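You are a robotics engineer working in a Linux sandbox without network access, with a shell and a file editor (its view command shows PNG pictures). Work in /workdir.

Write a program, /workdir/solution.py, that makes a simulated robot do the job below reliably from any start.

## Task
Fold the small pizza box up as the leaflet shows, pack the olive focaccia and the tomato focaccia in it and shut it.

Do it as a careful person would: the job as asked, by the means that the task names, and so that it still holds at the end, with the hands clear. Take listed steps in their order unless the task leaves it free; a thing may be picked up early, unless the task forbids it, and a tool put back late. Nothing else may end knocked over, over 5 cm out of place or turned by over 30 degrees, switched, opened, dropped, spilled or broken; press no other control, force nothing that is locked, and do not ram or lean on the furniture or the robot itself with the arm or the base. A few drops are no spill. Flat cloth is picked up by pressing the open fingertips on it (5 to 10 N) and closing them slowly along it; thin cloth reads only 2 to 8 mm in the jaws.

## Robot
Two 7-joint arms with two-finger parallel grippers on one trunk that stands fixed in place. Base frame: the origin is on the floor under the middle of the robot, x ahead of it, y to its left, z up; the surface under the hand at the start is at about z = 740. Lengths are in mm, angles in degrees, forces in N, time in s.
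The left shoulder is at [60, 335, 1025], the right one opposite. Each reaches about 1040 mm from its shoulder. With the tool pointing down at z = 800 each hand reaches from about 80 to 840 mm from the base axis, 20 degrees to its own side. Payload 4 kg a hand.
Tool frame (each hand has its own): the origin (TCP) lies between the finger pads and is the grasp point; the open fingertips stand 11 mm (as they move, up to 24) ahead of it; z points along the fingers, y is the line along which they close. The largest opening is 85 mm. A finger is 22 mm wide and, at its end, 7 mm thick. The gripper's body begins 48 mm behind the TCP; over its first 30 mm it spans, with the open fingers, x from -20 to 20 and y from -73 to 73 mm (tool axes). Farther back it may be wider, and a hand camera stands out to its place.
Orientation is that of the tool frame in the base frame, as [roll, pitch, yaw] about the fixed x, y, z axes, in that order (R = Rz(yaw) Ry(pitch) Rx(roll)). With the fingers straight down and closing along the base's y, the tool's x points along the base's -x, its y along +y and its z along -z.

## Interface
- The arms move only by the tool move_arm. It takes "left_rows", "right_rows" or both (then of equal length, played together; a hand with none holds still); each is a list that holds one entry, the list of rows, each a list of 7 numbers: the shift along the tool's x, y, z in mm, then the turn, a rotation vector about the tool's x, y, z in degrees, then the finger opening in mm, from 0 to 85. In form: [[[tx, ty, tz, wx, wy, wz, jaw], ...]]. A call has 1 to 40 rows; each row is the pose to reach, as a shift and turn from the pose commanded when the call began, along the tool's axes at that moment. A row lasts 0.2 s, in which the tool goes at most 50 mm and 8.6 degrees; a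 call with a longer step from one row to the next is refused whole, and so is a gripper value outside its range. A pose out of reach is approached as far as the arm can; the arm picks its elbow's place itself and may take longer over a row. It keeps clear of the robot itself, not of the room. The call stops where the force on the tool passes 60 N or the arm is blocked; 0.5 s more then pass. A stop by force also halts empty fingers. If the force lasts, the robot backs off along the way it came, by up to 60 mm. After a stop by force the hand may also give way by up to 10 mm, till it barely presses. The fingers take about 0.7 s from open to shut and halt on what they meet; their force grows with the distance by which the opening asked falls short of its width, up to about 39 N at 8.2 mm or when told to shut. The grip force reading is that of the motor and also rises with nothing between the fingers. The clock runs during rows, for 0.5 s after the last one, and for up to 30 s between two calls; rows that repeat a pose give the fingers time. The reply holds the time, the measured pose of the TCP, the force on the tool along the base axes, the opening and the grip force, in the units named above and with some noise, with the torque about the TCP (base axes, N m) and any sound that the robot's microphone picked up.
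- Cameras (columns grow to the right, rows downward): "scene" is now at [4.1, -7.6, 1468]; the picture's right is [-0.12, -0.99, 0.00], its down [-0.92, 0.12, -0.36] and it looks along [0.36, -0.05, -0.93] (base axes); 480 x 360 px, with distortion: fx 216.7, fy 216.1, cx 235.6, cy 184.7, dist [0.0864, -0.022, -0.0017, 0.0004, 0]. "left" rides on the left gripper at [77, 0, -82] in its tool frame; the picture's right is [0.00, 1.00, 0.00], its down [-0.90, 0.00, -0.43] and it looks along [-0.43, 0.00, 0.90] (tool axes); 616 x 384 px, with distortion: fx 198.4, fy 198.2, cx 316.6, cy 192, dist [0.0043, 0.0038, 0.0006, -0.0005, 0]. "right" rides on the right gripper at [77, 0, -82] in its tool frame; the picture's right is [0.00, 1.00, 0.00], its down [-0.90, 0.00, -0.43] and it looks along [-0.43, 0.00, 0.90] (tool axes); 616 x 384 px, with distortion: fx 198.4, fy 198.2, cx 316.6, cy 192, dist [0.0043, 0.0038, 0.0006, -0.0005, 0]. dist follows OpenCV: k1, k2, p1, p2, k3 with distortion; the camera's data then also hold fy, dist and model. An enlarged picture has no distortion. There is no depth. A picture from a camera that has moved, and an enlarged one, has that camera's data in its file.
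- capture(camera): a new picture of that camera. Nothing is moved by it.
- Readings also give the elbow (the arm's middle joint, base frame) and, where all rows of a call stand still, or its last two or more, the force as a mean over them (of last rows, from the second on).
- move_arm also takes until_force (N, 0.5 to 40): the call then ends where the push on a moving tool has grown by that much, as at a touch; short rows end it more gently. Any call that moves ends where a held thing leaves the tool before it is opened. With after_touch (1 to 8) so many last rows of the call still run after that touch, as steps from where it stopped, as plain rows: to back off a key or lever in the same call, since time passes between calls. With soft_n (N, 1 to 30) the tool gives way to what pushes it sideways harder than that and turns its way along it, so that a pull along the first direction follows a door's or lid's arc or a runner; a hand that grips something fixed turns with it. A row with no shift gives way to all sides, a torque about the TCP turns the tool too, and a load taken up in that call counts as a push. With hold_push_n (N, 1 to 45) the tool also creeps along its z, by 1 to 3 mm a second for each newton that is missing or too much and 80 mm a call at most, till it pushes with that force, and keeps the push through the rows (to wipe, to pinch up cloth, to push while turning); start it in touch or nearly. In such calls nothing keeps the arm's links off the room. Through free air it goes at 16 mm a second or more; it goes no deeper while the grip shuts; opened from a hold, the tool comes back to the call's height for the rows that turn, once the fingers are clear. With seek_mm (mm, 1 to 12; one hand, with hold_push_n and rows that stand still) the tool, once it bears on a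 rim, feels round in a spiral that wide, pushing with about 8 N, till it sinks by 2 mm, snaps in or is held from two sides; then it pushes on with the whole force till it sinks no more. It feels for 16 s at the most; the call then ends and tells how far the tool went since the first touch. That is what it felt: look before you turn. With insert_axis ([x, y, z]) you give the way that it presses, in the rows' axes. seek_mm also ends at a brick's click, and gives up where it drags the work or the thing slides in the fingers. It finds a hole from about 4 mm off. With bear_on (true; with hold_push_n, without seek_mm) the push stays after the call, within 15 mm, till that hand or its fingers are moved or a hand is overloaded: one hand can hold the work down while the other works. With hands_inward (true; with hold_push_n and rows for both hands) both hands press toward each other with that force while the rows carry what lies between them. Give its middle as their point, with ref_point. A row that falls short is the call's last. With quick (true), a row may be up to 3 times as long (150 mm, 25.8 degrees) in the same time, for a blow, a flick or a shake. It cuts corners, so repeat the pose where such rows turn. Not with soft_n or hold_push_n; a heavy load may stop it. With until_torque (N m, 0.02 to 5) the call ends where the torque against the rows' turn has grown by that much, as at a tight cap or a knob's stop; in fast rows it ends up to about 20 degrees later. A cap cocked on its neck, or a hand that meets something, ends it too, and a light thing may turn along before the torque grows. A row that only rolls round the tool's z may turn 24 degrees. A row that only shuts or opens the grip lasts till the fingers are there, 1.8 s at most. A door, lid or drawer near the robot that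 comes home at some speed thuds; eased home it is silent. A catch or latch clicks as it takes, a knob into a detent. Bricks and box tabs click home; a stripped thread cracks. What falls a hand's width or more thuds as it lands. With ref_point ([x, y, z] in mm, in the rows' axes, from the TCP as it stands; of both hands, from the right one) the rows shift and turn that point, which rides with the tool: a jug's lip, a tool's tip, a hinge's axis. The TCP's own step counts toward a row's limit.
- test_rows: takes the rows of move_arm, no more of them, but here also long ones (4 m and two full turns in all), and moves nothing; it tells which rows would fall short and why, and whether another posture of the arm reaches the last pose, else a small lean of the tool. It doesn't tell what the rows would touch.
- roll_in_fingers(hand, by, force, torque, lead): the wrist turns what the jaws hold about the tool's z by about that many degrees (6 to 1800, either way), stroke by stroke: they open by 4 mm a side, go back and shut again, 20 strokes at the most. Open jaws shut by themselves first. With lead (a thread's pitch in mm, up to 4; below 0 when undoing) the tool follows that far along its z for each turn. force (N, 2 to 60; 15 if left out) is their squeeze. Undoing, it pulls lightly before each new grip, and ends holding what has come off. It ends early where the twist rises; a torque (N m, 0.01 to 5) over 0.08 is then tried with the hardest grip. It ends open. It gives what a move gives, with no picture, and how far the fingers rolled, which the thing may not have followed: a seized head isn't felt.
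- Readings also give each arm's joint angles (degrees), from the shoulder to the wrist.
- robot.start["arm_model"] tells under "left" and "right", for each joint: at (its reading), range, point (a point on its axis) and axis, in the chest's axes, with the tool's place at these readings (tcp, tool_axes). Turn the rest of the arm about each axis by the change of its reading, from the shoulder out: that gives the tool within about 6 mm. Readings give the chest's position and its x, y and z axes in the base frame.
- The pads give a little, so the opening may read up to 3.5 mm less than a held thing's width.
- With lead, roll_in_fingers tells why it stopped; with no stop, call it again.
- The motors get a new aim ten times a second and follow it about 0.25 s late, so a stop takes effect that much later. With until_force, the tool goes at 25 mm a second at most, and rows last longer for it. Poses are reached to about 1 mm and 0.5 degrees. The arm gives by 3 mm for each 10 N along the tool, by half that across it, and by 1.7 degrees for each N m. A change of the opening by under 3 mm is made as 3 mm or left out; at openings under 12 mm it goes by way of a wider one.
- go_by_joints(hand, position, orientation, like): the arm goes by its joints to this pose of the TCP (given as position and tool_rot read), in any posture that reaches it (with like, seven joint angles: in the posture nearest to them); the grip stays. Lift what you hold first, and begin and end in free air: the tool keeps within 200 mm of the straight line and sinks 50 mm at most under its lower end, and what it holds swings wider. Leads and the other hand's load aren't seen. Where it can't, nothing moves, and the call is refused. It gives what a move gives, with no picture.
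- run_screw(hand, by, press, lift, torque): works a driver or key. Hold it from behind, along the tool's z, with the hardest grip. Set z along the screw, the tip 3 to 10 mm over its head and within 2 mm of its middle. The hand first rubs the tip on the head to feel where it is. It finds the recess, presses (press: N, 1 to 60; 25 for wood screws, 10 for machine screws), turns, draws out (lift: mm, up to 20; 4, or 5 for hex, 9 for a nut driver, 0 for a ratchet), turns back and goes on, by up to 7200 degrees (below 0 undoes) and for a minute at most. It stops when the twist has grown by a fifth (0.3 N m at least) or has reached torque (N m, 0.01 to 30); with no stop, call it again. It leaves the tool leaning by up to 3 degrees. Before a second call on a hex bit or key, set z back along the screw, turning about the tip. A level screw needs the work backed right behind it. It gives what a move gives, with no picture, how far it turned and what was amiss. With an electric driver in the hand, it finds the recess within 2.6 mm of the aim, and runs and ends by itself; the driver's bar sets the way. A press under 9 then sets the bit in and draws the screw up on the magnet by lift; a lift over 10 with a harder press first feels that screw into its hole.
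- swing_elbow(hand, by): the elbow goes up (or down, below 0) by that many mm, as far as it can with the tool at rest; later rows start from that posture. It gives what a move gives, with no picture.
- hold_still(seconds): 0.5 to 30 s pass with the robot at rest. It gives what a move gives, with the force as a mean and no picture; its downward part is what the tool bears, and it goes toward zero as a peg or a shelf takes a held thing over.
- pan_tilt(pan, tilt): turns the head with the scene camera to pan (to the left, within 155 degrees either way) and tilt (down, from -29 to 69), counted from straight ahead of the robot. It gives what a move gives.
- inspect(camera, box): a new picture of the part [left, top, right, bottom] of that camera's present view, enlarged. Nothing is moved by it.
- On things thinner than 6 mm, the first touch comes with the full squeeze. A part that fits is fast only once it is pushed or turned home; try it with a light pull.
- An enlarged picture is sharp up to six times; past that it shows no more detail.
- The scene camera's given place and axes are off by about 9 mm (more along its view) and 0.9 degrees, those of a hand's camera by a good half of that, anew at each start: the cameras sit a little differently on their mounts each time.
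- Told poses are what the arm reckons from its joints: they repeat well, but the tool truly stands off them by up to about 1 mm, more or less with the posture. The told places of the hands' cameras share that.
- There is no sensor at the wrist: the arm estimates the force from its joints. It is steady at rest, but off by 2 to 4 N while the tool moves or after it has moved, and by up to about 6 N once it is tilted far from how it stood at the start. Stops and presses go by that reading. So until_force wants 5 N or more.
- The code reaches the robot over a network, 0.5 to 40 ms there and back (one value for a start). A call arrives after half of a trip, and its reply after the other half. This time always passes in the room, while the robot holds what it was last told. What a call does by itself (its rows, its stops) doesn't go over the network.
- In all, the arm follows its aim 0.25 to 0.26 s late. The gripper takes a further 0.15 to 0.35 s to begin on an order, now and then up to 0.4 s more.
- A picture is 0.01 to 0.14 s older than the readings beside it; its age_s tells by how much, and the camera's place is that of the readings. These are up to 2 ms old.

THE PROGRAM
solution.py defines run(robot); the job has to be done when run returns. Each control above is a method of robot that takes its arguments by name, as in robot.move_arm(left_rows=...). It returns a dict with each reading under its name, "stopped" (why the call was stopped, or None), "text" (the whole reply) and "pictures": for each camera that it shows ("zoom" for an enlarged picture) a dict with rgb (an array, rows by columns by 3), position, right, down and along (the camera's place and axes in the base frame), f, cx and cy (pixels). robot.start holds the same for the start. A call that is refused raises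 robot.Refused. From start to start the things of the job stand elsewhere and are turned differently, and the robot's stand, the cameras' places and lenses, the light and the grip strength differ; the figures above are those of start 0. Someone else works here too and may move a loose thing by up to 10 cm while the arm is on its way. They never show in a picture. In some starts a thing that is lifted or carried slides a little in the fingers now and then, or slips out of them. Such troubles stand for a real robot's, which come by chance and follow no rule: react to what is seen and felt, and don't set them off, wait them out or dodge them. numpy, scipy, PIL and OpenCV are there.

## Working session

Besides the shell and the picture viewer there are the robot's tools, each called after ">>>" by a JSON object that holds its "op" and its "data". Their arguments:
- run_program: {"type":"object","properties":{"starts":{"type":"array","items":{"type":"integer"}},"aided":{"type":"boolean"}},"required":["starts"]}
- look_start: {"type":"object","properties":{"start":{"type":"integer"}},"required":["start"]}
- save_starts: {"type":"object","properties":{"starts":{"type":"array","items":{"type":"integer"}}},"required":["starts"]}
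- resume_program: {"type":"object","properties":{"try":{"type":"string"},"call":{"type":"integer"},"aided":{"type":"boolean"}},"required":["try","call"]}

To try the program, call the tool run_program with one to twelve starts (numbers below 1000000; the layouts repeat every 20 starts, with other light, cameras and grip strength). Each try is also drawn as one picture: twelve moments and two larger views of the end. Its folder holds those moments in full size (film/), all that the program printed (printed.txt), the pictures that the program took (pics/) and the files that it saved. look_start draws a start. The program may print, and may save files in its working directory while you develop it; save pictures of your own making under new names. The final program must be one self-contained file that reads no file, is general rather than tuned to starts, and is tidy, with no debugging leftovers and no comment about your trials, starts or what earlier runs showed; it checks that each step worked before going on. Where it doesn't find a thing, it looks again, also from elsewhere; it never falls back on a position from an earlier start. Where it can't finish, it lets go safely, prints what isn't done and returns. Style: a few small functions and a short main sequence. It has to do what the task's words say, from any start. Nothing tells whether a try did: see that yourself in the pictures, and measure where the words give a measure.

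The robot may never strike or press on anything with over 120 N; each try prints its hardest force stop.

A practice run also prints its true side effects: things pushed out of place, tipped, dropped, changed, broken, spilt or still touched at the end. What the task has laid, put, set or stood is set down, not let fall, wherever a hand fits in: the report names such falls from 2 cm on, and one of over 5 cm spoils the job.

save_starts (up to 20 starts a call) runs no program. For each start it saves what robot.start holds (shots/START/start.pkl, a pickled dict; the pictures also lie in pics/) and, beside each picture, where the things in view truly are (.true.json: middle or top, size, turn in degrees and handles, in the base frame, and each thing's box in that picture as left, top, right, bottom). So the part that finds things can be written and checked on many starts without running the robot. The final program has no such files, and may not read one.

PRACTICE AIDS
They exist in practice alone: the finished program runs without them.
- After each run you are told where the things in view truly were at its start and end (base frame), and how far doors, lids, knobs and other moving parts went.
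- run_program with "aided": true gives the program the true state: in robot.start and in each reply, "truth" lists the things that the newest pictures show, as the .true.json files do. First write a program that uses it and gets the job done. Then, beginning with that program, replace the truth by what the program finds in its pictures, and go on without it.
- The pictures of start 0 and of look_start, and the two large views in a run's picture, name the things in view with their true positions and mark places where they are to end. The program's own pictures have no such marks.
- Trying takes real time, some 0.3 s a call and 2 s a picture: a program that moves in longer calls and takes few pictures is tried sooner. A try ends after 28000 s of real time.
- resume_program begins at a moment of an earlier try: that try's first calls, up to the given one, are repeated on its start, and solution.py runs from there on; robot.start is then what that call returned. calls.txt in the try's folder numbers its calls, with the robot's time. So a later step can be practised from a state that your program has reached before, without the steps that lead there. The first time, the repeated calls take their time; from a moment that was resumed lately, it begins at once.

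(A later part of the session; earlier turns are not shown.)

```bash
cd /workdir && cat src/d_plan* src/e_job*
```

```text
# ---------------------------------------------------------------- making room

ARM_REACH = 735.
# Balls that cover a hand and its camera, as (x, y, z, radius) in the tool frame.
HAND_BALLS = np.array([(77, -28, -82, 24), (77, 28, -82, 24), (0, -38, -65, 32), (0, 38, -65, 32), (0, 0, -130, 50),
                       (0, 0, -210, 50), (0, 0, -310, 50)], float)


def footprint(folds):
    """Points round the outside of the box."""
    corners = np.concatenate([slab[0] for slab in slabs(BASE, folds)])
    hull = cv2.convexHull(np.float32(corners[:, :2]))[:, 0]
    return np.array([(x, y, 0) for start, end in zip(hull, np.roll(hull, -1, 0))
                     for x, y in np.linspace(start, end, 2 + int(np.linalg.norm(end - start) / 30))[1:]])


class Room:
    """What stands round the box: the table's edge, the leaflet and anything else that is not white."""

    def __init__(self, view, edge, leaflet, corners):
        self.edge, self.leaflet = edge, leaflet
        own = cv2.dilate(fill(MAP_SHAPE, [view.shadow(slab) for slab in corners]), np.ones((5, 5)))
        clutter = (view.on_map(view.card) > .3) & (own == 0) & (depth_on_table(edge, map_points(TABLE)) > 20)
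        self.distance = CELL * ndimage.distance_transform_edt(~ndimage.binary_opening(clutter, np.ones((5, 5))))

    def clearance(self, points):
        cells = ((points[..., :2] - MAP_CORNER) / CELL)[..., ::-1]
        gap = np.hypot(sample(self.distance, cells), 3 * np.maximum(points[..., 2] - TABLE - 30, 0))
        if self.leaflet is None:
            return gap
        x, y, z = np.moveaxis(apply(np.linalg.inv(self.leaflet), points), -1, 0)
        beyond = np.stack([abs(x) - 210, np.maximum(z * sin(27) - y * cos(27), y - 193), z - 265])
        return np.minimum(gap, np.linalg.norm(np.maximum(beyond, 0), axis=0) + np.minimum(beyond.max(axis=0), 0))

    def margins(self, places, folds, poses, supports):
        """The spare room, in mm, of the box, the hands at their poses, the arms' reach and the points to be borne."""
        spare = [self.clearance(carried(places, footprint(folds))),
                 depth_on_table(self.edge, carried(places, supports))]
        for hand, (tool, jaw) in poses:
            balls = np.vstack([[(0, side * jaw / 2, tip(jaw) - 15, 17) for side in (-1, 1)], HAND_BALLS])
            centres = carried(places, apply(tool, balls[:, :3]))
            spare += [self.clearance(centres) - balls[:, 3], centres[..., 0] - balls[:, 3] - 95,
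                      2 * (ARM_REACH - np.linalg.norm(centres[:, -1:] - SHOULDER[hand], axis=-1)),
                      np.linalg.norm(centres[:, -1:] - SHOULDER[OTHER[hand]], axis=-1) - 160]
        return np.array([part.min(axis=-1) for part in spare])

    def discomfort(self, places, *work):
        return np.sum(np.maximum(30 - self.margins(places, *work), 0) ** 3, axis=0) / 100 + abs(places[:, 2] + 90)

    def best_place(self, box, *work):
        """The place (x, y, yaw) of the box that leaves the hands most room for the work."""
        places = grid(np.arange(340, 580, 8), np.arange(0, 360, 8), np.arange(-102, -77, 4))
        travel = np.linalg.norm(places[:, :2] - box[:2, 3], axis=1)
        return places[np.argmin(self.discomfort(places, *work) + travel / 20)]

    def next_place(self, box, folds, goal):
        """The end of the next straight stroke on a roomy way to the goal; where it is tight, strokes are short."""
        cell, start = np.array([12., 12., 3.]), goal - change_to(box, goal)
        first = np.floor(np.minimum(start - goal, 0) / cell) - [10, 10, 3]
        shape = np.int32(np.maximum(start - goal, 0) / cell - first) + [11, 11, 4]
        places = goal + (np.stack(np.indices(shape), -1) + first) * cell
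        spare = np.minimum(self.clearance(carried(places, footprint(folds))).min(axis=-1),
                           depth_on_table(self.edge, carried(places, [(0, 0, 0)]))[..., 0] - 60)
        toll = (np.maximum(24 - spare, 0) / 6) ** 2
        steps = np.linalg.norm(np.indices((3, 3, 3)) - 1, axis=0)
        to_go = np.where(np.all(places == goal, axis=-1), 0, 1e6)
        for _ in range(80):
            to_go = np.minimum(to_go, toll / 2 + ndimage.grey_erosion(to_go + toll / 2, structure=-steps))
        strokes = (places - start) / cell
        lines = [np.moveaxis((start - goal) / cell - first + strokes * share, -1, 0) for share in (.1, .3, .5, .7, .9)]
        tolls = np.mean([ndimage.map_coordinates(toll, line, order=1) for line in lines], axis=0)
        cost = .85 * (np.linalg.norm(strokes, axis=-1) + abs(strokes).max(axis=-1) * tolls) + to_go
        stray = np.linalg.norm(strokes * [1.2, 1.2, 2], axis=-1)
        cost[(stray > np.clip(spare, 12, 26)) | ((stray < 2) & (to_go > 0))] = np.inf
        return places[np.unravel_index(np.argmin(cost), shape)]


def side_work():
    """The outermost hand poses of folding the sides, the ears and the front wall, and the points to be borne."""
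    poses = [('right', tips_at(BASE, lean([0, -1], 5, [-1, 0]), 50, [0, -170, 0])),
             ('right', tips_at(BASE, lean([.25, -1], 31, [-1, 0]), 85, [20, -45, 65]))]
    for s, hand in SIDE.items():
        poses += [(hand, tips_at(BASE, lean([s, 0], degrees, camera), jaw, [s * x, y, z]))
                  for degrees, camera, jaw, x, y, z in ((5, [0, 1], 50, 122, 0, 0), (24, [0, 1], 50, 45, 0, 15),
                                                        (3, [s, 0], 0, 128, 112, 18), (3, [s, 0], 0, 128, -112, 18),
                                                        (3, [s, 0], 0, 73, 116, 140), (3, [s, 0], 0, 50, 92, 18))]
    return poses, [(0, -190, 0)]


def lid_work():
    """The same for folding and shutting the lid."""
    poses = [('left', tips_at(BASE, lean([0, 1], 5, [-1, 0]), 50, [-25, 309, z])) for z in (0, 140)]
    poses += [('left', tips_at(BASE, lean([-1, 0], 15, [-1, 0]), 80, [-10, 284, 14])),
              ('right', tips_at(BASE, lean([0, -1], 6, [0, -1]), 30, [0, -114, 85]))]
    for s, hand in SIDE.items():
        poses += [(hand, tips_at(BASE, lean([s, 0], degrees, camera), jaw, [s * x, 222, z]))
                  for degrees, camera, jaw, x, z in ((5, [0, 1], 50, 109, 0), (24, [0, 1], 50, 45, 15),
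                                                     (22, [s, 0], 70, 10, 0), (5, [0, 1], 50, 88, 140))]
    return poses, [(0, -75, 0)]


# ---------------------------------------------------------------- finding and placing the box

class Job:
    """The robot, with what it knows of the box and of the room round it."""

    def __init__(self, robot):
        self.robot, self.arms = robot, Arms(robot)
        self.mounts = dict.fromkeys(('scene', *HANDS), BASE)
        self.box, self.folds, self.room, self.held_at = None, {}, None, None

    def view(self, camera):
        return View(self.robot.capture(camera=camera)['pictures'][camera], self.mounts[camera])

    def views_from_above(self, ahead=False):
        """Both hand cameras look straight down on the box, turned toward each other or ahead."""
        ways = {}
        for s, hand in SIDE.items():
            camera = np.array([1, 0] if ahead else [0, s])
            spot = apply(self.box, [0, 70, 223]) + [0, -s * 110, 0] - np.array([*camera, 0]) * 35
            ways[hand] = [self.arms.lifted(hand)] + [(pose(spot, lean(-camera, 25, camera)), 85)] * 2
        self.arms.go(ways)
        self.arms.spread()
        return [self.view(hand) for hand in HANDS]

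    def look(self, meant=()):
        """Find the box again and read the creases that were meant to reach the given angles."""
        self.folds.update(meant)
        loose = {name for name, angle in self.folds.items() if name in meant or angle not in (0, 90)}
        for ahead in (False, True, False):
            views = self.views_from_above(ahead)
            self.box = search_box(views, self.box, self.folds, 130, range(-24, 25, 6))
            self.box, share = fit_box(views, self.box, self.folds, loose)
            if share > .4:
                for name in [*meant] * 2:
                    self.folds[name] = read_fold(views, self.box, self.folds, name, range(0, 125, 2))
                return
        raise Snag('the box is not seen clearly')

    def hold_down(self, helper, hold, force, worker, start, bias=(0, 0, 0)):
        """Bring the worker to start(25) while the helper presses the card on the table."""
        self.arms.go({hand: [self.arms.lifted(hand), at(120), at(25)] for hand, at in ((worker, start), (helper, hold))})
        self.held_at = hold(5)[0][:3, 3]
        self.arms.press(helper, hold, force, self.box[:3, :3] @ bias)
        self.follow(helper)

    def follow(self, helper):
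        """The box shifts with the fingers that press on it."""
        before, self.held_at = self.held_at, self.arms.tool(helper)[:3, 3]
        self.box = pose((self.held_at - before) * [1, 1, 0]) @ self.box


def find_blank(job):
    """Find the flat blank, and measure on it how the three cameras sit on their mounts."""
    job.arms.unwind()
    for pan in (8, -15, 30):
        job.robot.pan_tilt(pan=pan, tilt=60)
        job.box = search_box([job.view('scene')], planar(500, 0, 0, TABLE), {}, 450, range(-180, 180, 5))
        cameras = [*zip(job.views_from_above(ahead=True), job.views_from_above()), [job.view('scene')]]
        views = [view for group in cameras for view in group]
        job.box = search_box(views[:4], job.box, {}, 130, range(-6, 7, 3))
        job.box, share = fit_box(views, job.box, {}, cameras=cameras)
        if share > .5:
            job.mounts = {name: np.linalg.inv(view.told) @ view.frame for name, (view, *_) in zip((*HANDS, 'scene'), cameras)}
            return
    raise Snag('the flat box is not found')


def survey(job):
    """Map what stands round the box."""
    view = job.view('scene')
    edge = find_table_edge(view)
    leaflet = find_leaflet(view, edge)
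    if leaflet is None:
        job.views_from_above(ahead=True)
        leaflet = find_leaflet(job.view('scene'), edge)
    job.room = Room(view, edge, leaflet, slabs(job.box, job.folds))


def drag_blank(job, place):
    """Slide the flat blank under a fingertip of each hand; it lags behind them, most of all in turning."""
    start, change = place_of(job.box), change_to(job.box, place) * [1.12, 1.12, 1.2]

    def tips(s, share, z):
        spot = [0, 20, z] + spin([0, 0, 1], -start[2] - change[2] / 2) @ [0, -s * 114, 0]
        rotation = spin([0, 0, 1], change[2] * (share - .5)) @ lean([0, -s], 12, [0, s])
        return tips_at(BASE, rotation, 0, apply(planar(*start + change * share, TABLE), spot))

    for step, stops in ((45, [(0, 100), (0, 20)]), (7, [(0, 8), (0, -1)]),
                        (14, [(share, -1) for share in np.linspace(0, 1, 7)[1:]] + [(1, 20)])):
        job.arms.go({hand: [tips(s, *stop) for stop in stops] for s, hand in SIDE.items()}, step=step)
    job.box = planar(*place, TABLE)


def carry_tray(job, place):
    """Slide the box by its locked front wall."""
    def tips(box, z, jaw):
        return tips_at(box, lean([0, -1], 0, [-1, 0]), jaw, [0, -77.5, z])

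    start, job.box = job.box, planar(*place, TABLE)
    job.arms.move('right', [tips(start, 130, 40), tips(start, 25, 40)])
    job.arms.move('right', [with_jaw(tips(start, 25, 9), 0)] * 4)
    job.arms.move('right', [with_jaw(tips(job.box, 26, 9), 0)] * 2, step=20, turn=4)
    job.arms.move('right', [with_jaw(tips(job.box, 26, 9), 40)] * 4 + [tips(job.box, 130, 40)])


def make_room(job, work, shift):
    """Move the box to where the hands have room for the coming work."""
    survey(job)
    for _ in range(16):
        goal = job.room.best_place(job.box, job.folds, *work)
        here, there = job.room.discomfort(np.array([place_of(job.box), goal]), job.folds, *work)
        if here < 1.15 * there + 10 or np.all(abs(change_to(job.box, goal)) < [6, 6, 3]):
            return
        shift(job, job.room.next_place(job.box, job.folds, goal))
        job.look()
    raise Snag('the box does not go to a free place')
```

```bash
cd /workdir && cat src/f_fold*
```

```text
# ---------------------------------------------------------------- folding

def holder(job, toward, degrees, camera, jaw, x, y):
    return lambda z: tips_at(job.box, lean(toward, degrees, camera), jaw, [x, y, z])


def crease(job, name, hand, hold, width, top, middle=(0, 0), pause=0, tilt=24):
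    """Lift a flat panel by its edge with one finger pad and bend it over to about top degrees."""
    arms, now = job.arms, job.folds.get(name, 0)
    _, pivot, away, _ = PANELS[name]
    hinge = planar(*np.add(pivot, middle), np.degrees(np.arctan2(away[1], away[0])))
    outside, radius = width * cos(now) + 9, .68 * width

    def pad(x, z, degrees=5, jaw=50):
        return pad_at(job.box @ hinge, lean([1, 0], degrees, [0, sum(away)]), jaw, [x, 0, z], [1, 0])

    def edge(angle, bite, drop):
        return pad(width * cos(angle) - bite, width * sin(angle) - drop)

    def face(angle):
        degrees, jaw = (np.interp(angle, [90, 135], span) for span in ([8, tilt], [50, 34]))
        return pad(radius * cos(angle + 6), 1.5 + radius * sin(angle + 6), degrees, jaw)

    job.hold_down(OTHER[hand], hold, 38, hand, lambda z: pad(outside, z), [3 * away[0], 3 * away[1], 0])
    if now < 12:
        arms.move(hand, [pad(outside, 6), pad(outside, -3.5)], step=7)
        arms.move(hand, [edge(0, 14, 3.5)], step=5)
        arms.move(hand, [edge(angle, 14, 3.5) for angle in range(4, 45, 4)])
        if arms.force(hand) @ (job.box @ hinge)[:3, 0] < 5:
            raise Snag(f'the edge of the {name} slipped off the finger')
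    arms.move(hand, [pad(outside - 1, 22), pad(outside - 1, 2)], step=12)
    arms.move(hand, [pad(outside - 16, 2)] + [edge(angle, 8, width * .29) for angle in range(26, 67, 8) if angle > now]
              + [face(angle) for angle in np.linspace(85, min(top, 138), 6)], step=7)
    if top > 138:
        arms.move(hand, [pad(-radius, z, tilt, 34) for z in (16, np.interp(top, [150, 165, 172], [14, 0, -4]))], step=3)
    if pause:
        arms.wait(pause)
    arms.move(hand, [face(min(top, 130)), pad(0, radius, 10), pad(27, radius, 5), pad(28, 75, 5)], step=14)


def fold_side(job, s):
    crease(job, f'{SIDE[s]} side', SIDE[s], holder(job, [-s, 0], 22, [-s, 0], 70, 5 * s, 0), 49.5, 165, pause=4)


def fold_ears(job, s):
    """Sweep both ears of a side in with the shut fingertips."""
    arms, hand = job.arms, SIDE[s]

    def tips(end, angle, z=18, radius=42):
        return tips_at(job.box, lean([s, 0], 3, [s, 0]), 0,
                       [s * (91 - radius * sin(angle)), end * (78 + radius * cos(angle)), z])

    job.hold_down(OTHER[hand], holder(job, [-s, 0], 25, [-s, 0], 16, -25 * s, 0), 15, hand,
                  lambda z: tips(-1, -47, max(z, 80), 50))
    for end in (-1, 1):
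        arms.move(hand, [tips(end, -47, 80, 50), tips(end, -47, 22, 50)], step=25)
        arms.move(hand, [tips(end, angle) for angle in (-20, 0, 25, 50, 75, 100, 126)], step=10)
        arms.move(hand, [tips(end, angle) for angle in (100, 70, 45, 25)] + [tips(end, 25, 80)], step=18)


def base_holder(job):
    return holder(job, [0, 1], 15, [0, 1], 50, 0, 40)


def curl_front(job):
    """Curl the inner wall over, so that a finger can come down on it once the front wall stands."""
    crease(job, 'inner wall', 'right', base_holder(job), 48, 150, pause=2, tilt=10)


def front_pad(job, y, z, degrees, jaw):
    """The outer pad of the right hand, y from the hinge of the front wall; the wrist leans away from the left arm."""
    rotation = lean([0, -1], degrees, [-1, 0]) @ spin([0, 1, 0], 18 - max(degrees, 0) / 3)
    return pad_at(job.box, rotation, jaw, [20, y - 81, z + 2.5], [0, -1])


def raise_front(job):
    """Push the front wall up with the outer pad, until the inner finger hangs over the inner wall."""
    def pad(angle, gap=0, above=0):
        return front_pad(job, np.interp(angle, [0, 45, 88], [9, 5, -4]) - 56 * cos(angle + 6) - gap,
                         56 * sin(angle + 6) - np.interp(angle, [0, 88], [4, 13]) + above,
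                         np.interp(angle, [0, 88], [15, 30]), 85)

    first = max(job.folds.get('front wall', 0) - 12, 0)
    job.hold_down('left', base_holder(job), 35, 'right', lambda z: pad(first, 35, z - 12), (0, -3, 0))
    job.arms.move('right', [pad(first, 21), pad(first, 15, -1)], step=8)
    job.arms.move('right', [pad(first)], step=5)
    for angles in ((5, 10, 15, 20, 28, 36, 44), (52, 60, 68, 76, 82, 88)):
        job.arms.move('right', [pad(max(angle, first)) for angle in angles], step=8)


def pinch_front(job, z, degrees, gap, jaw):
    y = min(0, (52 - z) * np.tan(np.radians(degrees))) - 1.5
    return with_jaw(front_pad(job, y, z, degrees, gap), jaw)


def double_front(job):
    """Bring the inner wall down over the ears and pinch it shut; rocking the hand eases its tabs over the base."""
    for stop in ((-3, 44, 30, 44), (-9, 40, 18, 40), (-9, 33, 8, 34), (-7, 26, 0, 32)):
        job.follow('left')
        job.arms.move('right', [front_pad(job, *stop)] * 2, step=6)
        if job.arms.force('right')[2] > 29:
            raise Snag('the inner wall sits on the ears')
    for _ in range(3):
        job.follow('left')
        for stop in ((12, -12, 32, 32), (12, -12, 22, 22), (11, -12, 16, 10), (10, -6, 13, 0), (9, 0, 9, 0), (8, 5, 9, 0),
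                     (8, 0, 9, 0)):
            job.arms.move('right', [pinch_front(job, *stop)] * 3, step=6)
        if 6 < job.arms.opening('right') < 12.5:
            return
    raise Snag('the inner wall does not close on the ears')


def lock_front(job):
    """Press on the wall top with the left hand, which drives the tabs into their slots."""
    def top(z, y=-77):
        return tips_at(job.box, lean([-1, 0], 35, [0, 1]), 0, [-55, y, 55 + z])

    arms = job.arms
    arms.move('right', [pinch_front(job, 2, 0, 9, 0)], step=5)
    arms.move('left', [shifted(arms.goal['left'], [0, 0, 25])], step=10)
    arms.move('left', [top(45, 20), top(35), top(15)], step=25)
    arms.press('left', top, 40)
    arms.move('right', [pinch_front(job, 12, 0, 9, 30)] * 4 + [pinch_front(job, 80, 0, 30, 30)], step=20)
    arms.move('left', [top(15)], step=12)


def fold_front(job):
    raise_front(job)
    job.folds.update(dict.fromkeys(('wall top', 'inner wall', 'left front ear', 'right front ear'), 90))
    double_front(job)
    lock_front(job)


def fold_wing(job, s):
    crease(job, f'{SIDE[s]} lid wing', SIDE[s], holder(job, [-s, 0], 22, [-s, 0], 70, -10 * s, 222), 40.8, 172, (0, 222),
           pause=3)


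def fold_flap(job):
    """Crease the flap only a little: its spring is what keeps the lid shut."""
    crease(job, 'lid flap', 'left', holder(job, [1, 0], 22, [1, 0], 70, 22, 215), 40.5, 115, (-28, 0))


def tuck_back_ear(job, s):
    """Crease a back ear past square, so that the back wall cannot catch on it."""
    def tips(angle, z=22):
        return tips_at(job.box, lean([s, 0], 3, [0, 1]), 0, [s * (89 - 42 * sin(angle)), 78 + 42 * cos(angle), z])

    job.hold_down(SIDE[-s], holder(job, [-s, 0], 25, [-s, 0], 16, -25 * s, -5), 15, SIDE[s], lambda z: tips(40, z))
    job.arms.move(SIDE[s], [tips(angle) for angle in range(45, 151, 15)], step=10)
    job.arms.wait(1.5)
    job.arms.move(SIDE[s], [tips(angle) for angle in (125, 100, 75, 55)] + [tips(50, 90)], step=18)
    job.folds[f'{SIDE[s]} back ear'] = 95


def raise_back(job):
    """Pinch the flap and swing the lid up by it, until the back wall stands upright behind its ears."""
    arms = job.arms

    def tips(angle, jaw=0, height=14):
        tilt = .4 * angle - 3
        point = lid_point(angle, min(angle / 4, 12), 153) + [-10, -height * sin(tilt), height * cos(tilt)]
        return tips_at(job.box, spin([1, 0, 0], tilt) @ lean([-1, 0], 15, [-1, 0]), jaw, point)

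    for s in (-1, 1):
        tuck_back_ear(job, s)
    job.look()
    first = job.folds.get('back wall', 0)
    job.hold_down('right', holder(job, [.35, -1], 22, [-1, 0], 0, 10, 5), 30, 'left', lambda z: tips(first, 80, z - 3))
    arms.move('left', [tips(first)] * 5)
    for last in (35, 90):
        arms.move('left', [tips(angle) for angle in np.arange(first, last + 1, 5)])
        if np.linalg.norm(arms.force('left')) > 12:
            raise Snag('the back wall is caught on an ear')
        first = last
    arms.wait(5)
    arms.move('left', [tips(angle) for angle in range(85, 49, -5)])
    arms.move('left', [with_jaw(tips(50), 60)] * 4 + [tips(50, 60, 70)])
```

```bash
cd /workdir && cat src/g_pack*; cat dev/build.sh; cat dev/hooks.py 2>/dev/null; cat dev/off.py; cat dev/ed.py; cat dev/log.sh
```

```text
# ---------------------------------------------------------------- packing and shutting

BOARD = 9.
GRIP_HEIGHT = 7.
# This opening squeezes a focaccia enough to carry it and too little to dent it.
GRIP = 42.
SLOTS = (np.array([-33., 3.]), np.array([33., 3.]))


def across(frame, z, jaw):
    """The right hand across a focaccia, its fingertips z over the table, its camera turned ahead."""
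    along = frame[:2, 1] * np.sign(frame[:2, 1] @ [cos(20), sin(20)])
    return with_jaw(tips_at(BASE, lean([1, 0], 0, along), GRIP, [*frame[:2, 3], TABLE + z]), jaw)


def within_box(job, frame):
    return place_of(np.linalg.inv(job.box) @ frame)


def in_box(job, frame):
    return np.all(abs(within_box(job, frame)[:2]) < 75)


def in_slot(job, frame, slot):
    x, y, yaw = within_box(job, frame)
    return np.all(abs([x, y] - slot) + abs(sin(yaw)) * np.array([55, 23]) < [14, 13])


def focaccia_near(view, top, point, reach):
    found = find_focaccias(view, TABLE + top, point, reach)
    return min(found, key=lambda frame: np.linalg.norm(frame[:2, 3] - point[:2]), default=None)


def loose_focaccias(job, count):
    """So many focaccias outside the box, the olive one first."""
    def seen_by(camera, around, reach):
        return [frame for frame in find_focaccias(job.view(camera), TABLE + BOARD + FOCACCIA_HEIGHT, around, reach)
                if not in_box(job, frame) and depth_on_table(job.room.edge, frame[:3, 3]) > 0]

    glimpsed = [frame[:3, 3] for frame in seen_by('scene', apply(job.box, [150, 50, 0]), 420)]
    beside = apply(job.box, [(300, 70, 0), (200, 0, 0), (380, 0, 0), (300, 180, 0)])
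    for around in [*glimpsed, *beside]:
        spot = [around[0] - 35, around[1], TABLE + 220]
        job.arms.move('right', [job.arms.lifted('right')] + [(pose(spot, lean([-1, 0], 25, [1, 0])), 85)] * 2)
        found = seen_by('right', around, 240)
        if len(found) == count:
            return found
    raise Snag('a focaccia is not found')


def pick(job, frame):
    """Take a focaccia by its sides; returns the waypoint of the grip."""
    arms, ground = job.arms, frame[2, 3] - TABLE - FOCACCIA_HEIGHT
    for _ in range(4):
        arms.move('right', [across(frame, 75, 85)] * 2)
        view, before = job.view('right'), frame
        frame = focaccia_near(view, ground + FOCACCIA_HEIGHT, frame[:3, 3], 170)
        if frame is None:
            raise Snag('the focaccia is not where it was seen')
        beside = view.project(apply(frame, grid([-33, 33], [-45, -30, 30, 45], [-FOCACCIA_HEIGHT])))
        ground = CARD if in_box(job, frame) else BOARD * (np.median(sample(view.brown, beside)) > .25)
        if np.linalg.norm(before[:3, 3] - [*frame[:2, 3], TABLE + ground + FOCACCIA_HEIGHT]) < 5:
            break
    grip = across(frame, ground + GRIP_HEIGHT, GRIP)
    arms.move('right', [across(frame, 75, 57)] * 2 + [across(frame, 45, 57), with_jaw(grip, 57)], step=10)
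    arms.move('right', [grip] * 5)
    return grip


def lay_down(job, waypoint):
    job.arms.move('right', [shifted(waypoint, [0, 0, 12])], step=15, carrying=True)
    job.arms.move('right', [shifted(waypoint, [0, 0, .5])], step=5)
    job.arms.move('right', [with_jaw(waypoint, 52)] * 4 + [with_jaw(shifted(waypoint, [0, 0, 90]), 52)], step=20)


def place(job, slot):
    """Carry the held focaccia low to the box and over its side, see how it sits in the fingers and lay it down."""
    arms, target = job.arms, job.box @ planar(*slot, 0)
    outside = job.box @ planar(min(160, within_box(job, arms.tool('right'))[0]), slot[1], 0)
    arms.move('right', [arms.lifted('right', TABLE + 45 + tip(GRIP))], step=10, carrying=True)
    arms.move('right', [across(outside, 45, GRIP), across(outside, 68, GRIP)] + [across(target, 68, GRIP)] * 2,
              step=25, turn=6, carrying=True)
    tool = arms.tool('right')
    held = focaccia_near(job.view('right'), 68 + FOCACCIA_HEIGHT - GRIP_HEIGHT, tool[:3, 3], 90)
    if held is not None:
        target = pose([*np.clip(tool[:2, 3] - held[:2, 3], -25, 25), 0]) @ target
    arms.move('right', [across(target, 68, GRIP)], step=10, carrying=True)
    lay_down(job, across(target, CARD + GRIP_HEIGHT, GRIP))


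def pack(job):
    """Lay the olive and then the tomato focaccia in the box; what has slipped astray is picked up again."""
    for _ in range(8):
        inside = [frame for frame in find_focaccias(job.view('right'), TABLE + CARD + FOCACCIA_HEIGHT, job.box[:3, 3], 120)
                  if in_box(job, frame)]
        free = [slot for slot in SLOTS if not any(in_slot(job, frame, slot) for frame in inside)]
        if not free:
            return
        astray = [frame for frame in inside if not any(in_slot(job, frame, slot) for slot in SLOTS)]
        grip = None
        try:
            grip = pick(job, (astray or loose_focaccias(job, 2 - len(inside)))[0])
            place(job, free[0])
        except Snag as snag:
            print(f'Packing: {snag}')
            if grip and 'held thing left' not in str(snag):
                job.arms.move('right', [job.arms.lifted('right', TABLE + 85), shifted(grip, [0, 0, 60])], step=20)
                lay_down(job, grip)
            job.arms.let_go()
        job.look()
    raise Snag('the focaccias are not both in the box')


def back_finger(job, point, degrees):
    """The open left hand behind the lid, the pad of its far finger at a point."""
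    return pad_at(job.box, lean([0, 1], degrees, [-1, 0]), 85, point, [0, 1])


def lower_lid(job):
    """Push the lid over from behind, until its wings are inside the sides and the fingers straddle the back wall."""
    arms, wall, lid = job.arms, job.folds['back wall'], job.folds['lid']

    def near_finger(point, degrees):
        rotation = lean([0, 1], degrees, [-1, 0])
        return tips_at(job.box, rotation, 85, point, (0, -49.5 * np.sign(rotation[1, 1])))

    def behind(wall, lid, degrees, gap=6, above=-18):
        return near_finger(lid_point(wall, lid, 153) + [0, gap, above], degrees)

    def on_wall(z):
        return tips_at(job.box, lean([1, 0], 60, [-1, 0]), 0, [68, -77.5, 49 + z], (-11, 0))

    arms.move('left', [arms.lifted('left', TABLE + 260)])
    job.hold_down('right', on_wall, 20, 'left', lambda z: behind(wall, lid, -12, 45, 80))
    arms.move('left', [behind(wall, lid, 0, 45)])
    arms.move('left', [behind(wall, lid, 0), behind(58, 12, 3), behind(70, 17, 8), behind(80, 22, 12)], step=15)
    for wall, lid, degrees in ((84, 32, 16), (85, 42, 20), (85, 52, 22), (85, 60, 24)):
        arms.move('left', [near_finger(lid_point(wall, lid, 132, -2), degrees)], step=10)
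        if arms.force('left')[2] > 12:
            raise Snag('a wing of the lid sits on a side')
    arms.move('left', [near_finger(lid_point(85, 62, 76, -2), 33), back_finger(job, [0, 97, 40], 33),
                       back_finger(job, [0, 82, 40], 32)], step=10)
    arms.move('right', [on_wall(20), shifted(on_wall(40), job.box[:3, 1] * -50),
                        tips_at(job.box, lean([1, 0], 10, [-1, 0]), 30, [60, -150, 90])], step=25)


def tuck_flap(job):
    """Push the flap in behind the front wall while the left hand bears the lid down, then press the lid home."""
    arms = job.arms

    def pusher(y, z):
        return tips_at(job.box, lean([0, -1], 6, [0, -1]), 30, [0, y, z], (-11, 0))

    arms.move('right', [pusher(-125, 85)], step=25)
    arms.move('right', [pusher(-100, 84), pusher(-88, 78), pusher(-78, 70), pusher(-68, 63), pusher(-56, 59)], step=6)
    for degrees, y in ((27, -60), (22, -63), (17, -66), (12, -68), (7, -69)):
        arms.go({'left': [back_finger(job, [0, 82, 40], degrees)], 'right': [pusher(y, 59)]}, turn=2.5)
    arms.move('right', [pusher(-90, 62), pusher(-90, 110)], step=15)
    arms.go({'left': [back_finger(job, [0, 90, 40], 20), back_finger(job, [0, 100, 140], 20)],
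             'right': [pusher(-35, 110), pusher(-35, 70)]}, step=20)
    arms.move('right', [pusher(-35, 42)], step=5)
    arms.move('right', [pusher(-35, 120)], step=10)


def shut(job):
    lower_lid(job)
    tuck_flap(job)
    job.folds.update({'left lid wing': 90, 'right lid wing': 90, 'lid flap': 88})


# ---------------------------------------------------------------- the job

def fold(job, creases, step, *arguments):
    """Repeat a step until its creases, given with their (usual, least) angles, are seen to stand far enough."""
    for _ in range(4):
        try:
            step(job, *arguments)
        except Snag as snag:
            print(f'{step.__name__}: {snag}')
            job.arms.let_go()
        job.look({name: usual for name, (usual, _) in creases.items()})
        if all(job.folds[name] >= least for name, (_, least) in creases.items()):
            return
    raise Snag(f'{" and ".join(creases)} would not fold')


def fold_tray(job):
    for s, side in SIDE.items():
        fold(job, {f'{side} side': (86, 72)}, fold_side, s)
    for s, side in SIDE.items():
        fold(job, {f'{side} side': (82, 0), f'{side} front ear': (74, 50), f'{side} back ear': (74, 50)}, fold_ears, s)
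    fold(job, {'inner wall': (90, 66)}, curl_front)
    fold(job, {'front wall': (90, 80), 'left side': (90, 0), 'right side': (90, 0)}, fold_front)
    job.folds.update(dict.fromkeys(('front wall', 'left side', 'right side'), 90))


def fold_lid(job):
    for s, side in SIDE.items():
        fold(job, {f'{side} lid wing': (100, 92)}, fold_wing, s)
    fold(job, {'lid flap': (58, 40)}, fold_flap)
    fold(job, {'back wall': (42, 25), 'lid': (10, 0), 'lid flap': (44, 0)}, raise_back)


def run(robot):
    job = Job(robot)
    try:
        find_blank(job)
        make_room(job, side_work(), drag_blank)
        fold_tray(job)
        make_room(job, lid_work(), carry_tray)
        fold_lid(job)
        pack(job)
        fold(job, {'back wall': (90, 80), 'lid': (90, 84)}, shut)
    except (Snag, robot.Refused) as snag:
        job.arms.let_go()
        print(f'Not done: {snag}')
#!/bin/bash
# dev/build.sh [extra.py]   env: STOP=step  R="rundir:call rundir:call"  FINAL=1
cd /workdir
cat src/*.py > solution.py
if [ -z "$FINAL" ]; then
python3 - "$R" "$STOP" >> solution.py <<'Q'
import sys,glob,base64,zlib,pickle,numpy as np
print(f'STOP = {sys.argv[2]!r}')
states=[pickle.load(open('/workdir/runs/{}/state_{}.pkl'.format(*r.split(':')),'rb')) for r in sys.argv[1].split()]
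for d in states:
    if d['room']: d['room']['distance']=np.minimum(d['room']['distance'],200).astype(np.uint8).astype(np.float32)
print(f'import pickle, zlib, base64\nRESUMES = pickle.loads(zlib.decompress(base64.b64decode({base64.b64encode(zlib.compress(pickle.dumps(states)))!r})))')
Q
cat dev/hooks.py "$@" >> solution.py
fi
python3 -m py_compile solution.py && wc -l solution.py


# ======================= DEV HOOKS
import sys, time, pickle, base64, traceback
class Tap:
    def __init__(s, robot):
        s.robot, s.start, s.Refused, s.n, s.truth, s.said, s.t, s.job = robot, robot.start, robot.Refused, 0, {}, {}, 0, None
        s.sw = [99, 99]; s.f = open('log.txt', 'w'); s.note(robot.start)
    def note(s, r):
        for t in r.get('truth') or []: s.truth[t['name'].replace('small pizza box ', '')] = t
        s.t = r.get('time_s', s.t)
    def out(s, text): s.f.write(text.replace(', ', ',') + '\n'); s.f.flush()
    def changes(s):
        now = {}
        for n, t in sorted(s.truth.items()):
            if 'now' in t: now[short(n)] = round(t['now'])
            elif 'centre' in t and 'shirt' not in n:
                now[n.replace('small pizza ', '').replace('pizza box ', '').replace('focaccia', '').strip()[:5]] = (*[round(v) for v in t['centre']], round(t['yaw']), *([t['tilt']] if t.get('tilt') else []))
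        old, s.said = s.said, now
        return ' '.join(f'{k}={v}' for k, v in now.items() if old.get(k, 0) != v)
    def __getattr__(s, name):
        def call(**kw):
            s.n += 1
            r = getattr(s.robot, name)(**kw); s.note(r)
            if name in ('move_arm', 'hold_still', 'swing_elbow', 'go_by_joints'):
                f = sys._getframe(1)
                while f.f_code.co_name in ('send', 'go', 'move', 'wait', 'send_logged'): f = f.f_back
                line = f'{s.n} {f.f_code.co_name}:{f.f_lineno} ' + s.changes()
                sw = [swivel(r, h) for h in HANDS]
                if np.abs(np.subtract(sw, s.sw)).max() > 7: line += f' E{sw}'; s.sw = sw
                for h in HANDS:
                    F = np.array(r[h + '_contact_force'])
                    if np.abs(F).max() > 2.5: line += f' |{h[0]}F{F.round().astype(int).tolist()}'
                    if r[h + '_grasp_force'] > 1 and r[h + '_opening'] > 2: line += f" |{h[0]}G{r[h + '_opening']:.1f}/{r[h + '_grasp_force']:.0f}"
                extra = [l[:150] for l in r['text'].split('\n') if l and not l.startswith(("stops so far", 'time_s', 'left_', 'right_', 'chest', 'head pan', 'left joints allow', 'right joints allow')) and 'cx and cy' not in l]
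                s.out(line + (' TEXT ' + ' / '.join(extra) if extra else ''))
            return r
        return call
def swivel(r, h):
    R = Rotation.from_euler('xyz', r[h + '_tool_rot'], degrees=True).as_matrix()
    a = unit(np.array(r[h + '_position']) - 310 * R[:, 2] - SHOULDER[h]); e = np.array(r[h + '_elbow']) - SHOULDER[h]
    out = unit(np.cross([0, 0, 1], a)) * (1 if h == 'left' else -1)
    return round(np.degrees(np.arctan2(e @ out, e @ unit([0, 0, 1] - a * a[2]))))
def short(n): return ''.join(w[0] for w in n.split()).upper()
def report(job, tag):
    tap = job.robot; t = tap.truth.get('small pizza box')
    line = f'{tap.n} == {tag} t={tap.t:.0f} box={place_of(job.box).round(1).tolist()}'
    if t and tap.start.get('truth'):
        e = place_of(np.linalg.inv(planar(*t['centre'][:2], t['yaw'])) @ job.box)
        line += f' err={e.round(1).tolist()} ' + ' '.join(f"{short(n)}={v}/{tap.truth[n]['now']:.0f}" for n, v in job.folds.items() if n in tap.truth and abs(v - tap.truth[n]['now']) > 3)
    else: line += ' ' + ' '.join(f'{short(n)}={v}' for n, v in job.folds.items())
    tap.out(line + f' share={LAST.get("share", 0):.2f}')
    state = {k: v for k, v in vars(job).items() if k not in ('robot', 'arms', 'room')}
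    pickle.dump({'n': tap.n, 'state': state, 'goal': job.arms.goal, 'room': job.room and vars(job.room)}, open(f'state_{tap.n}.pkl', 'wb'))
LAST = {}
def wrap(name, after):
    fn = globals()[name]
    def w(*a, **k):
        r = fn(*a, **k); after(r, *a); return r
    w.__name__ = name; globals()[name] = w
wrap('fit_box', lambda r, *a: LAST.update(share=r[1]))
wrap('find_blank', lambda r, job: report(job, 'blank'))
wrap('survey', lambda r, job: job.robot.out(f"survey edge={place_of(job.room.edge).round().tolist()} leaflet={None if job.room.leaflet is None else place_of(job.room.leaflet @ pose([210, 0, 0])).round().tolist()} true={[place_of(planar(*t['centre'][:2], t['yaw']) @ pose([210, -96.5, 0])).round().tolist() for n, t in job.robot.truth.items() if 'leaflet' in n]}"))
wrap('drag_blank', lambda r, job, place: job.robot.out(f'wanted {place.round().tolist()}'))
wrap('find_focaccias', lambda r, *a: LAST['tap'].out(f"{LAST['tap'].n} foc {[place_of(f).round(1).tolist() for f in r]}"))
_look = Job.look
def look(job, *a, **k):
    try: _look(job, *a, **k)
    finally: report(job, 'look')
Job.look = look
_fold, _pack = fold, pack
def fold(job, creases, step, *a):
    job.robot.out(f'{job.robot.n} ## {step.__name__} {a}')
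    if step.__name__ == STOP: raise Snag('dev stop')
    return _fold(job, creases, step, *a)
def pack(job):
    job.robot.out(f'{job.robot.n} ## pack')
    if STOP == 'pack': raise Snag('dev stop')
    return _pack(job)
_print = print
def print(*a):
    _print(*a); LAST['tap'].out('PRINT ' + ' '.join(map(str, a)))
def restore(robot):
    robot.start = {**robot.robot.hold_still(seconds=.5), 'truth': True}
    RESUME = min(RESUMES, key=lambda d: np.linalg.norm(d['goal']['left'][0][:3, 3] - robot.start['left_position']))
    robot.n = RESUME['n'] + 1
    for h in HANDS: robot.note(robot.robot.capture(camera=h)); robot.n += 1
    job = Job(robot); vars(job).update(RESUME['state']); job.arms.goal = RESUME['goal']
    job.room = Room.__new__(Room); vars(job.room).update(RESUME['room'] or {})
    return job
_run = run
def run(robot):
    LAST['tap'] = tap = Tap(robot)
    try:
        if 'main' in globals(): main(restore(tap) if RESUMES else Job(tap))
        else: _run(tap)
    except Exception:
        tap.out(traceback.format_exc()); _print(traceback.format_exc()[-300:])
import sys,glob,pickle,json,time; sys.path.insert(0,'/workdir/dev')
from vis import load
from lay import truth
exec(''.join(open(f).read() for f in sorted(glob.glob('/workdir/src/*.py'))))
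np.set_printoptions(precision=1,suppress=True,linewidth=200)
def state(run,n=None):
    fs=sorted(glob.glob(f'/workdir/runs/{run}/state_*.pkl'),key=lambda f:int(f.split('_')[-1][:-4]))
    return pickle.load(open(fs[0] if n is None else f'/workdir/runs/{run}/state_{n}.pkl','rb'))
def pics(run,cam=''): return sorted(glob.glob(f'/workdir/runs/{run}/pics/*{cam}.png'))
def view(run,f): return View(load(f),state(run)['state']['mounts'][f[:-4].split('_')[-1]])
def sub(f, old, new):
    p=f'/workdir/src/{f}.py'; s=open(p).read()
    assert s.count(old)==1,(f,old[:40],s.count(old))
    open(p,'w').write(s.replace(old,new))
def between(f, start, end, new):
    p=f'/workdir/src/{f}.py'; s=open(p).read()
    i=s.index(start); j=s.index(end,i+1) if end else len(s)
    open(p,'w').write(s[:i]+new+s[j:])
#!/bin/bash
# dev/log.sh RUN_start FROM_PATTERN NLINES
grep -A ${3:-40} -m1 -- "$2" /workdir/runs/$1/log.txt | sed 's/ |[lr]G[0-9./]*\( |\|$\)/\1/g; s/hand out of reach,approached as far as the arm can: row [0-9]*//; s/; the commanded pose is now the measured one//; s/views_from_above/look/; s/(1 is at the shoulder)//' | grep -vE '^[0-9]+ [a-z_]+:[0-9]+ *$' | cut -c1-${4:-170}
```

```bash
cd /workdir && for s in 7 16 15; do echo "=== $s"; dev/log.sh 047_start$s "## shut" 36 200; done
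```

```text
=== 7
311 ## shut ()
313 hold_down:643  E[3,33]
315 press:287 olive=(379,238,753,-89) |rF[0,-4,17]
316 press:290 FW=90 |rF[0,-5,19]
317 press:290 FW=89 |lF[0,-1,-3] |rF[1,-5,21]
318 lower_lid:1035  |rF[1,-5,21]
319 lower_lid:1036 BW=90 L=9 LF=48 box=(381,202,742,-90) tomat=(381,172,753,-90) |lF[4,1,0] |rF[1,-5,21]
320 lower_lid:1038 BW=91 L=22 tomat=(380,172,753,-90) |lF[3,1,-1] |rF[0,-3,20]
321 lower_lid:1038 L=34 |lF[4,-1,0] |rF[0,-3,20]
322 lower_lid:1038 L=44 |lF[4,0,0] |rF[1,-3,21]
323 lower_lid:1038 L=52 box=(381,202,741,-90) tomat=(380,172,752,-90) |rF[0,-3,21]
324 lower_lid:1041 L=64 box=(381,202,742,-90) tomat=(380,172,753,-90) |lF[3,1,0] |rF[0,-3,20]
325 lower_lid:1043 LF=42 olive=(378,239,752,-90) box=(380,202,741,-90) tomat=(380,172,752,-90) E[2,12]
326 tuck_flap:1054  E[2,28]
327 tuck_flap:1055 BW=88 L=65 LF=109 |lF[3,1,3] |rF[-3,0,-2]
328 tuck_flap:1057 BW=89 L=70 LF=112 olive=(379,239,752,-89) box=(381,202,741,-90) |lF[4,2,5]
329 tuck_flap:1057 L=74 LF=109 tomat=(380,173,752,-90) |lF[4,0,4]
330 tuck_flap:1057 BW=88 L=79 LF=104 box=(381,202,741,-89) tomat=(380,173,752,-89) |lF[4,1,4]
331 tuck_flap:1057 BW=87 LBE=91 L=86 LF=92 RBE=91 |lF[5,1,3]
332 tuck_flap:1057 BW=89 LBE=90 L=91 LF=89 olive=(376,239,752,-89) RBE=90 box=(378,203,741,-89) tomat=(377,173,752,-89)
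334 tuck_flap:1059 BW=88 LF=88
335 tuck_flap:1061 BW=89 LS=90 L=94 LF=86 RS=90 |rF[-1,-4,12]
336 tuck_flap:1062 BW=88
337 look:623  E[23,21]
338 look:623  E[32,21]
340 spread:221  E[31,40]
342 == look t=638 box=[377.6,202.1,-89.3] err=[0.9,-0.5,-0.3] LBE=95/90 RBE=95/90 IW=90/94 WT=90/85 LLW=90/99 RLW=90/99 L=90/94 share=0.83
=== 16
353 ## shut ()
355 hold_down:643  E[1,6]
357 press:287  |rF[0,0,10]
358 press:290 olive=(360,322,753,86) |rF[1,-3,19]
359 press:290  |rF[1,-2,19]
360 lower_lid:1035  |rF[1,-2,19]
361 lower_lid:1036 BW=91 FW=90 L=8 LF=49 box=(353,290,742,-98) tomat=(354,257,753,83) |rF[2,-1,19]
362 lower_lid:1038 L=23 |rF[1,-1,19]
363 lower_lid:1038 L=34 |rF[1,0,18]
364 lower_lid:1038 L=45 |rF[1,-1,19]
365 lower_lid:1038 L=53 |rF[2,0,18]
366 lower_lid:1041 L=64 box=(353,291,742,-98) |lF[3,-4,-3] |rF[1,0,18]
367 lower_lid:1043 FW=89 LF=42 olive=(357,323,752,87) box=(351,291,741,-97) tomat=(352,257,752,84) |lF[1,-3,-2]
368 tuck_flap:1054  |lF[1,-3,-3] TEXT right  (row 5: the arm would meet the other arm; short by 7.0 mm and 10.0 degrees)
PRINT shut: right  (row 5: the arm would meet the other arm; short by 7.0 mm and 10.0 degrees)
369 let_go:278 BW=76 L=48 olive=(344,324,752,86) box=(338,293,741,-97) tomat=(339,259,752,84) |lF[1,-3,-2]
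370 let_go:278  |lF[1,-3,-2] TEXT right  (row 9: the arm would meet the other arm; short by 6.0 mm and 0.0 degrees)
371 look:623 BW=47 L=34 LF=44 olive=(341,330,752,96) box=(340,296,741,-87) tomat=(346,263,752,93) E[22,14]
374 spread:221  E[26,47]
376 == look t=686 box=[339.0,296.3,-87.0] err=[-0.3,-1.0,-0.0] IW=90/86 WT=90/93 LF=40/44 BW=0/47 L=82/34 share=0.56
377 lower_lid:1033  |lF[-1,0,-3]
378 hold_down:643  E[3,30]
380 press:287 olive=(342,330,752,96) tomat=(346,264,752,93) |rF[1,-1,9]
381 press:290 olive=(342,330,753,96) box=(340,297,741,-87) |rF[0,-2,19]
382 press:290 FW=90 |rF[1,-2,19]
383 lower_lid:1035  |rF[0,-1,19]
384 lower_lid:1036 BW=66 L=41 |rF[1,-2,19]
385 lower_lid:1038 BW=73 L=46 |rF[0,-2,19]
386 lower_lid:1038 BW=79 L=50 box=(340,297,742,-87) |rF[1,-2,19]
387 lower_lid:1038 BW=83 L=54 |rF[0,-2,19]
388 lower_lid:1038 BW=87 L=57 |rF[0,-1,19]
389 lower_lid:1041 BW=91 L=64 box=(340,297,741,-87) |lF[3,-2,0] |rF[0,-2,19]
=== 15
314 ## shut ()
316 hold_down:643  E[13,56] |lF[1,3,3]
317 hold_down:643  |rF[2,3,1]
318 press:287 olive=(367,94,753,-89) box=(367,59,742,-90) tomat=(369,29,753,-89) E[8,48] |rF[4,2,20]
319 press:290  |rF[4,2,20]
320 press:290  |rF[4,3,20]
321 lower_lid:1035  |lF[0,2,3] |rF[4,3,20]
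322 lower_lid:1036 BW=90 L=9 LF=48 |rF[4,3,20]
323 lower_lid:1038 BW=91 L=23 olive=(367,94,753,-89,1) box=(367,59,742,-90,1) tomat=(369,29,753,-89,1) |lF[2,2,3] |rF[3,3,20]
324 lower_lid:1038 L=34 olive=(367,94,753,-89) box=(366,59,742,-90) tomat=(369,29,753,-90) |lF[1,0,4] |rF[3,3,20]
325 lower_lid:1038 L=45 |lF[1,1,4] |rF[4,2,20]
326 lower_lid:1038 L=53 |lF[1,0,5] |rF[4,3,20]
327 lower_lid:1041 L=64 olive=(366,94,753,-89) RBE=95 tomat=(369,29,753,-89) |lF[3,1,5] |rF[3,3,20]
328 lower_lid:1043 olive=(365,94,752,-89) box=(365,59,741,-89) tomat=(368,29,752,-89) |lF[1,0,6] |rF[4,2,0] TEXT right  (row 2: joint 4 at its end ; short by 16.0 mm and 0.0 degrees)
PRINT shut: right  (row 2: joint 4 at its end ; short by 16.0 mm and 0.0 degrees)
329 let_go:278 L=60 LF=-51 olive=(363,96,752,-91) box=(362,61,741,-91) tomat=(364,31,752,-91) E[15,71] |lF[2,1,10] |rF[0,0,-3]
330 let_go:278 BW=79 L=47 LF=-6 olive=(362,98,752,-89) RBE=94 box=(361,63,741,-90) tomat=(364,33,752,-89) |lF[-1,0,4]
331 look:623 BW=45 LBE=95 L=32 LF=-3 olive=(361,99,752,-89) box=(361,64,741,-89) tomat=(364,34,752,-89) E[45,16]
332 look:623  E[57,14]
333 spread:221  |lF[0,1,3]
334 spread:221  E[56,36]
336 == look t=636 box=[356.2,65.6,-89.0] err=[-1.7,-4.7,-0.0] IW=90/93 WT=90/86 LF=42/-3 BW=2/45 L=56/32 share=0.49
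337 lower_lid:1033  |lF[1,1,4]
338 hold_down:643  E[15,55] |lF[-1,3,1] |rF[3,4,0]
339 hold_down:643  |lF[-1,1,4] |rF[1,5,2] TEXT right  (row 4: joint 4 at its end ; short by 11.0 mm and 0.0 degrees)
PRINT shut: right  (row 4: joint 4 at its end ; short by 11.0 mm and 0.0 degrees)
340 let_go:278  |lF[-1,0,4] |rF[2,3,0]
341 let_go:278  |rF[2,3,0]
342 look:623  E[41,36]
343 look:623  E[51,35]
347 == look t=659 box=[362.1,65.3,-88.7] err=[-1.3,1.1,0.3] IW=90/93 WT=90/86 LF=42/-3 BW=2/45 L=58/32 share=0.61
349 hold_down:643  E[13,55] |lF[-2,1,4]
```

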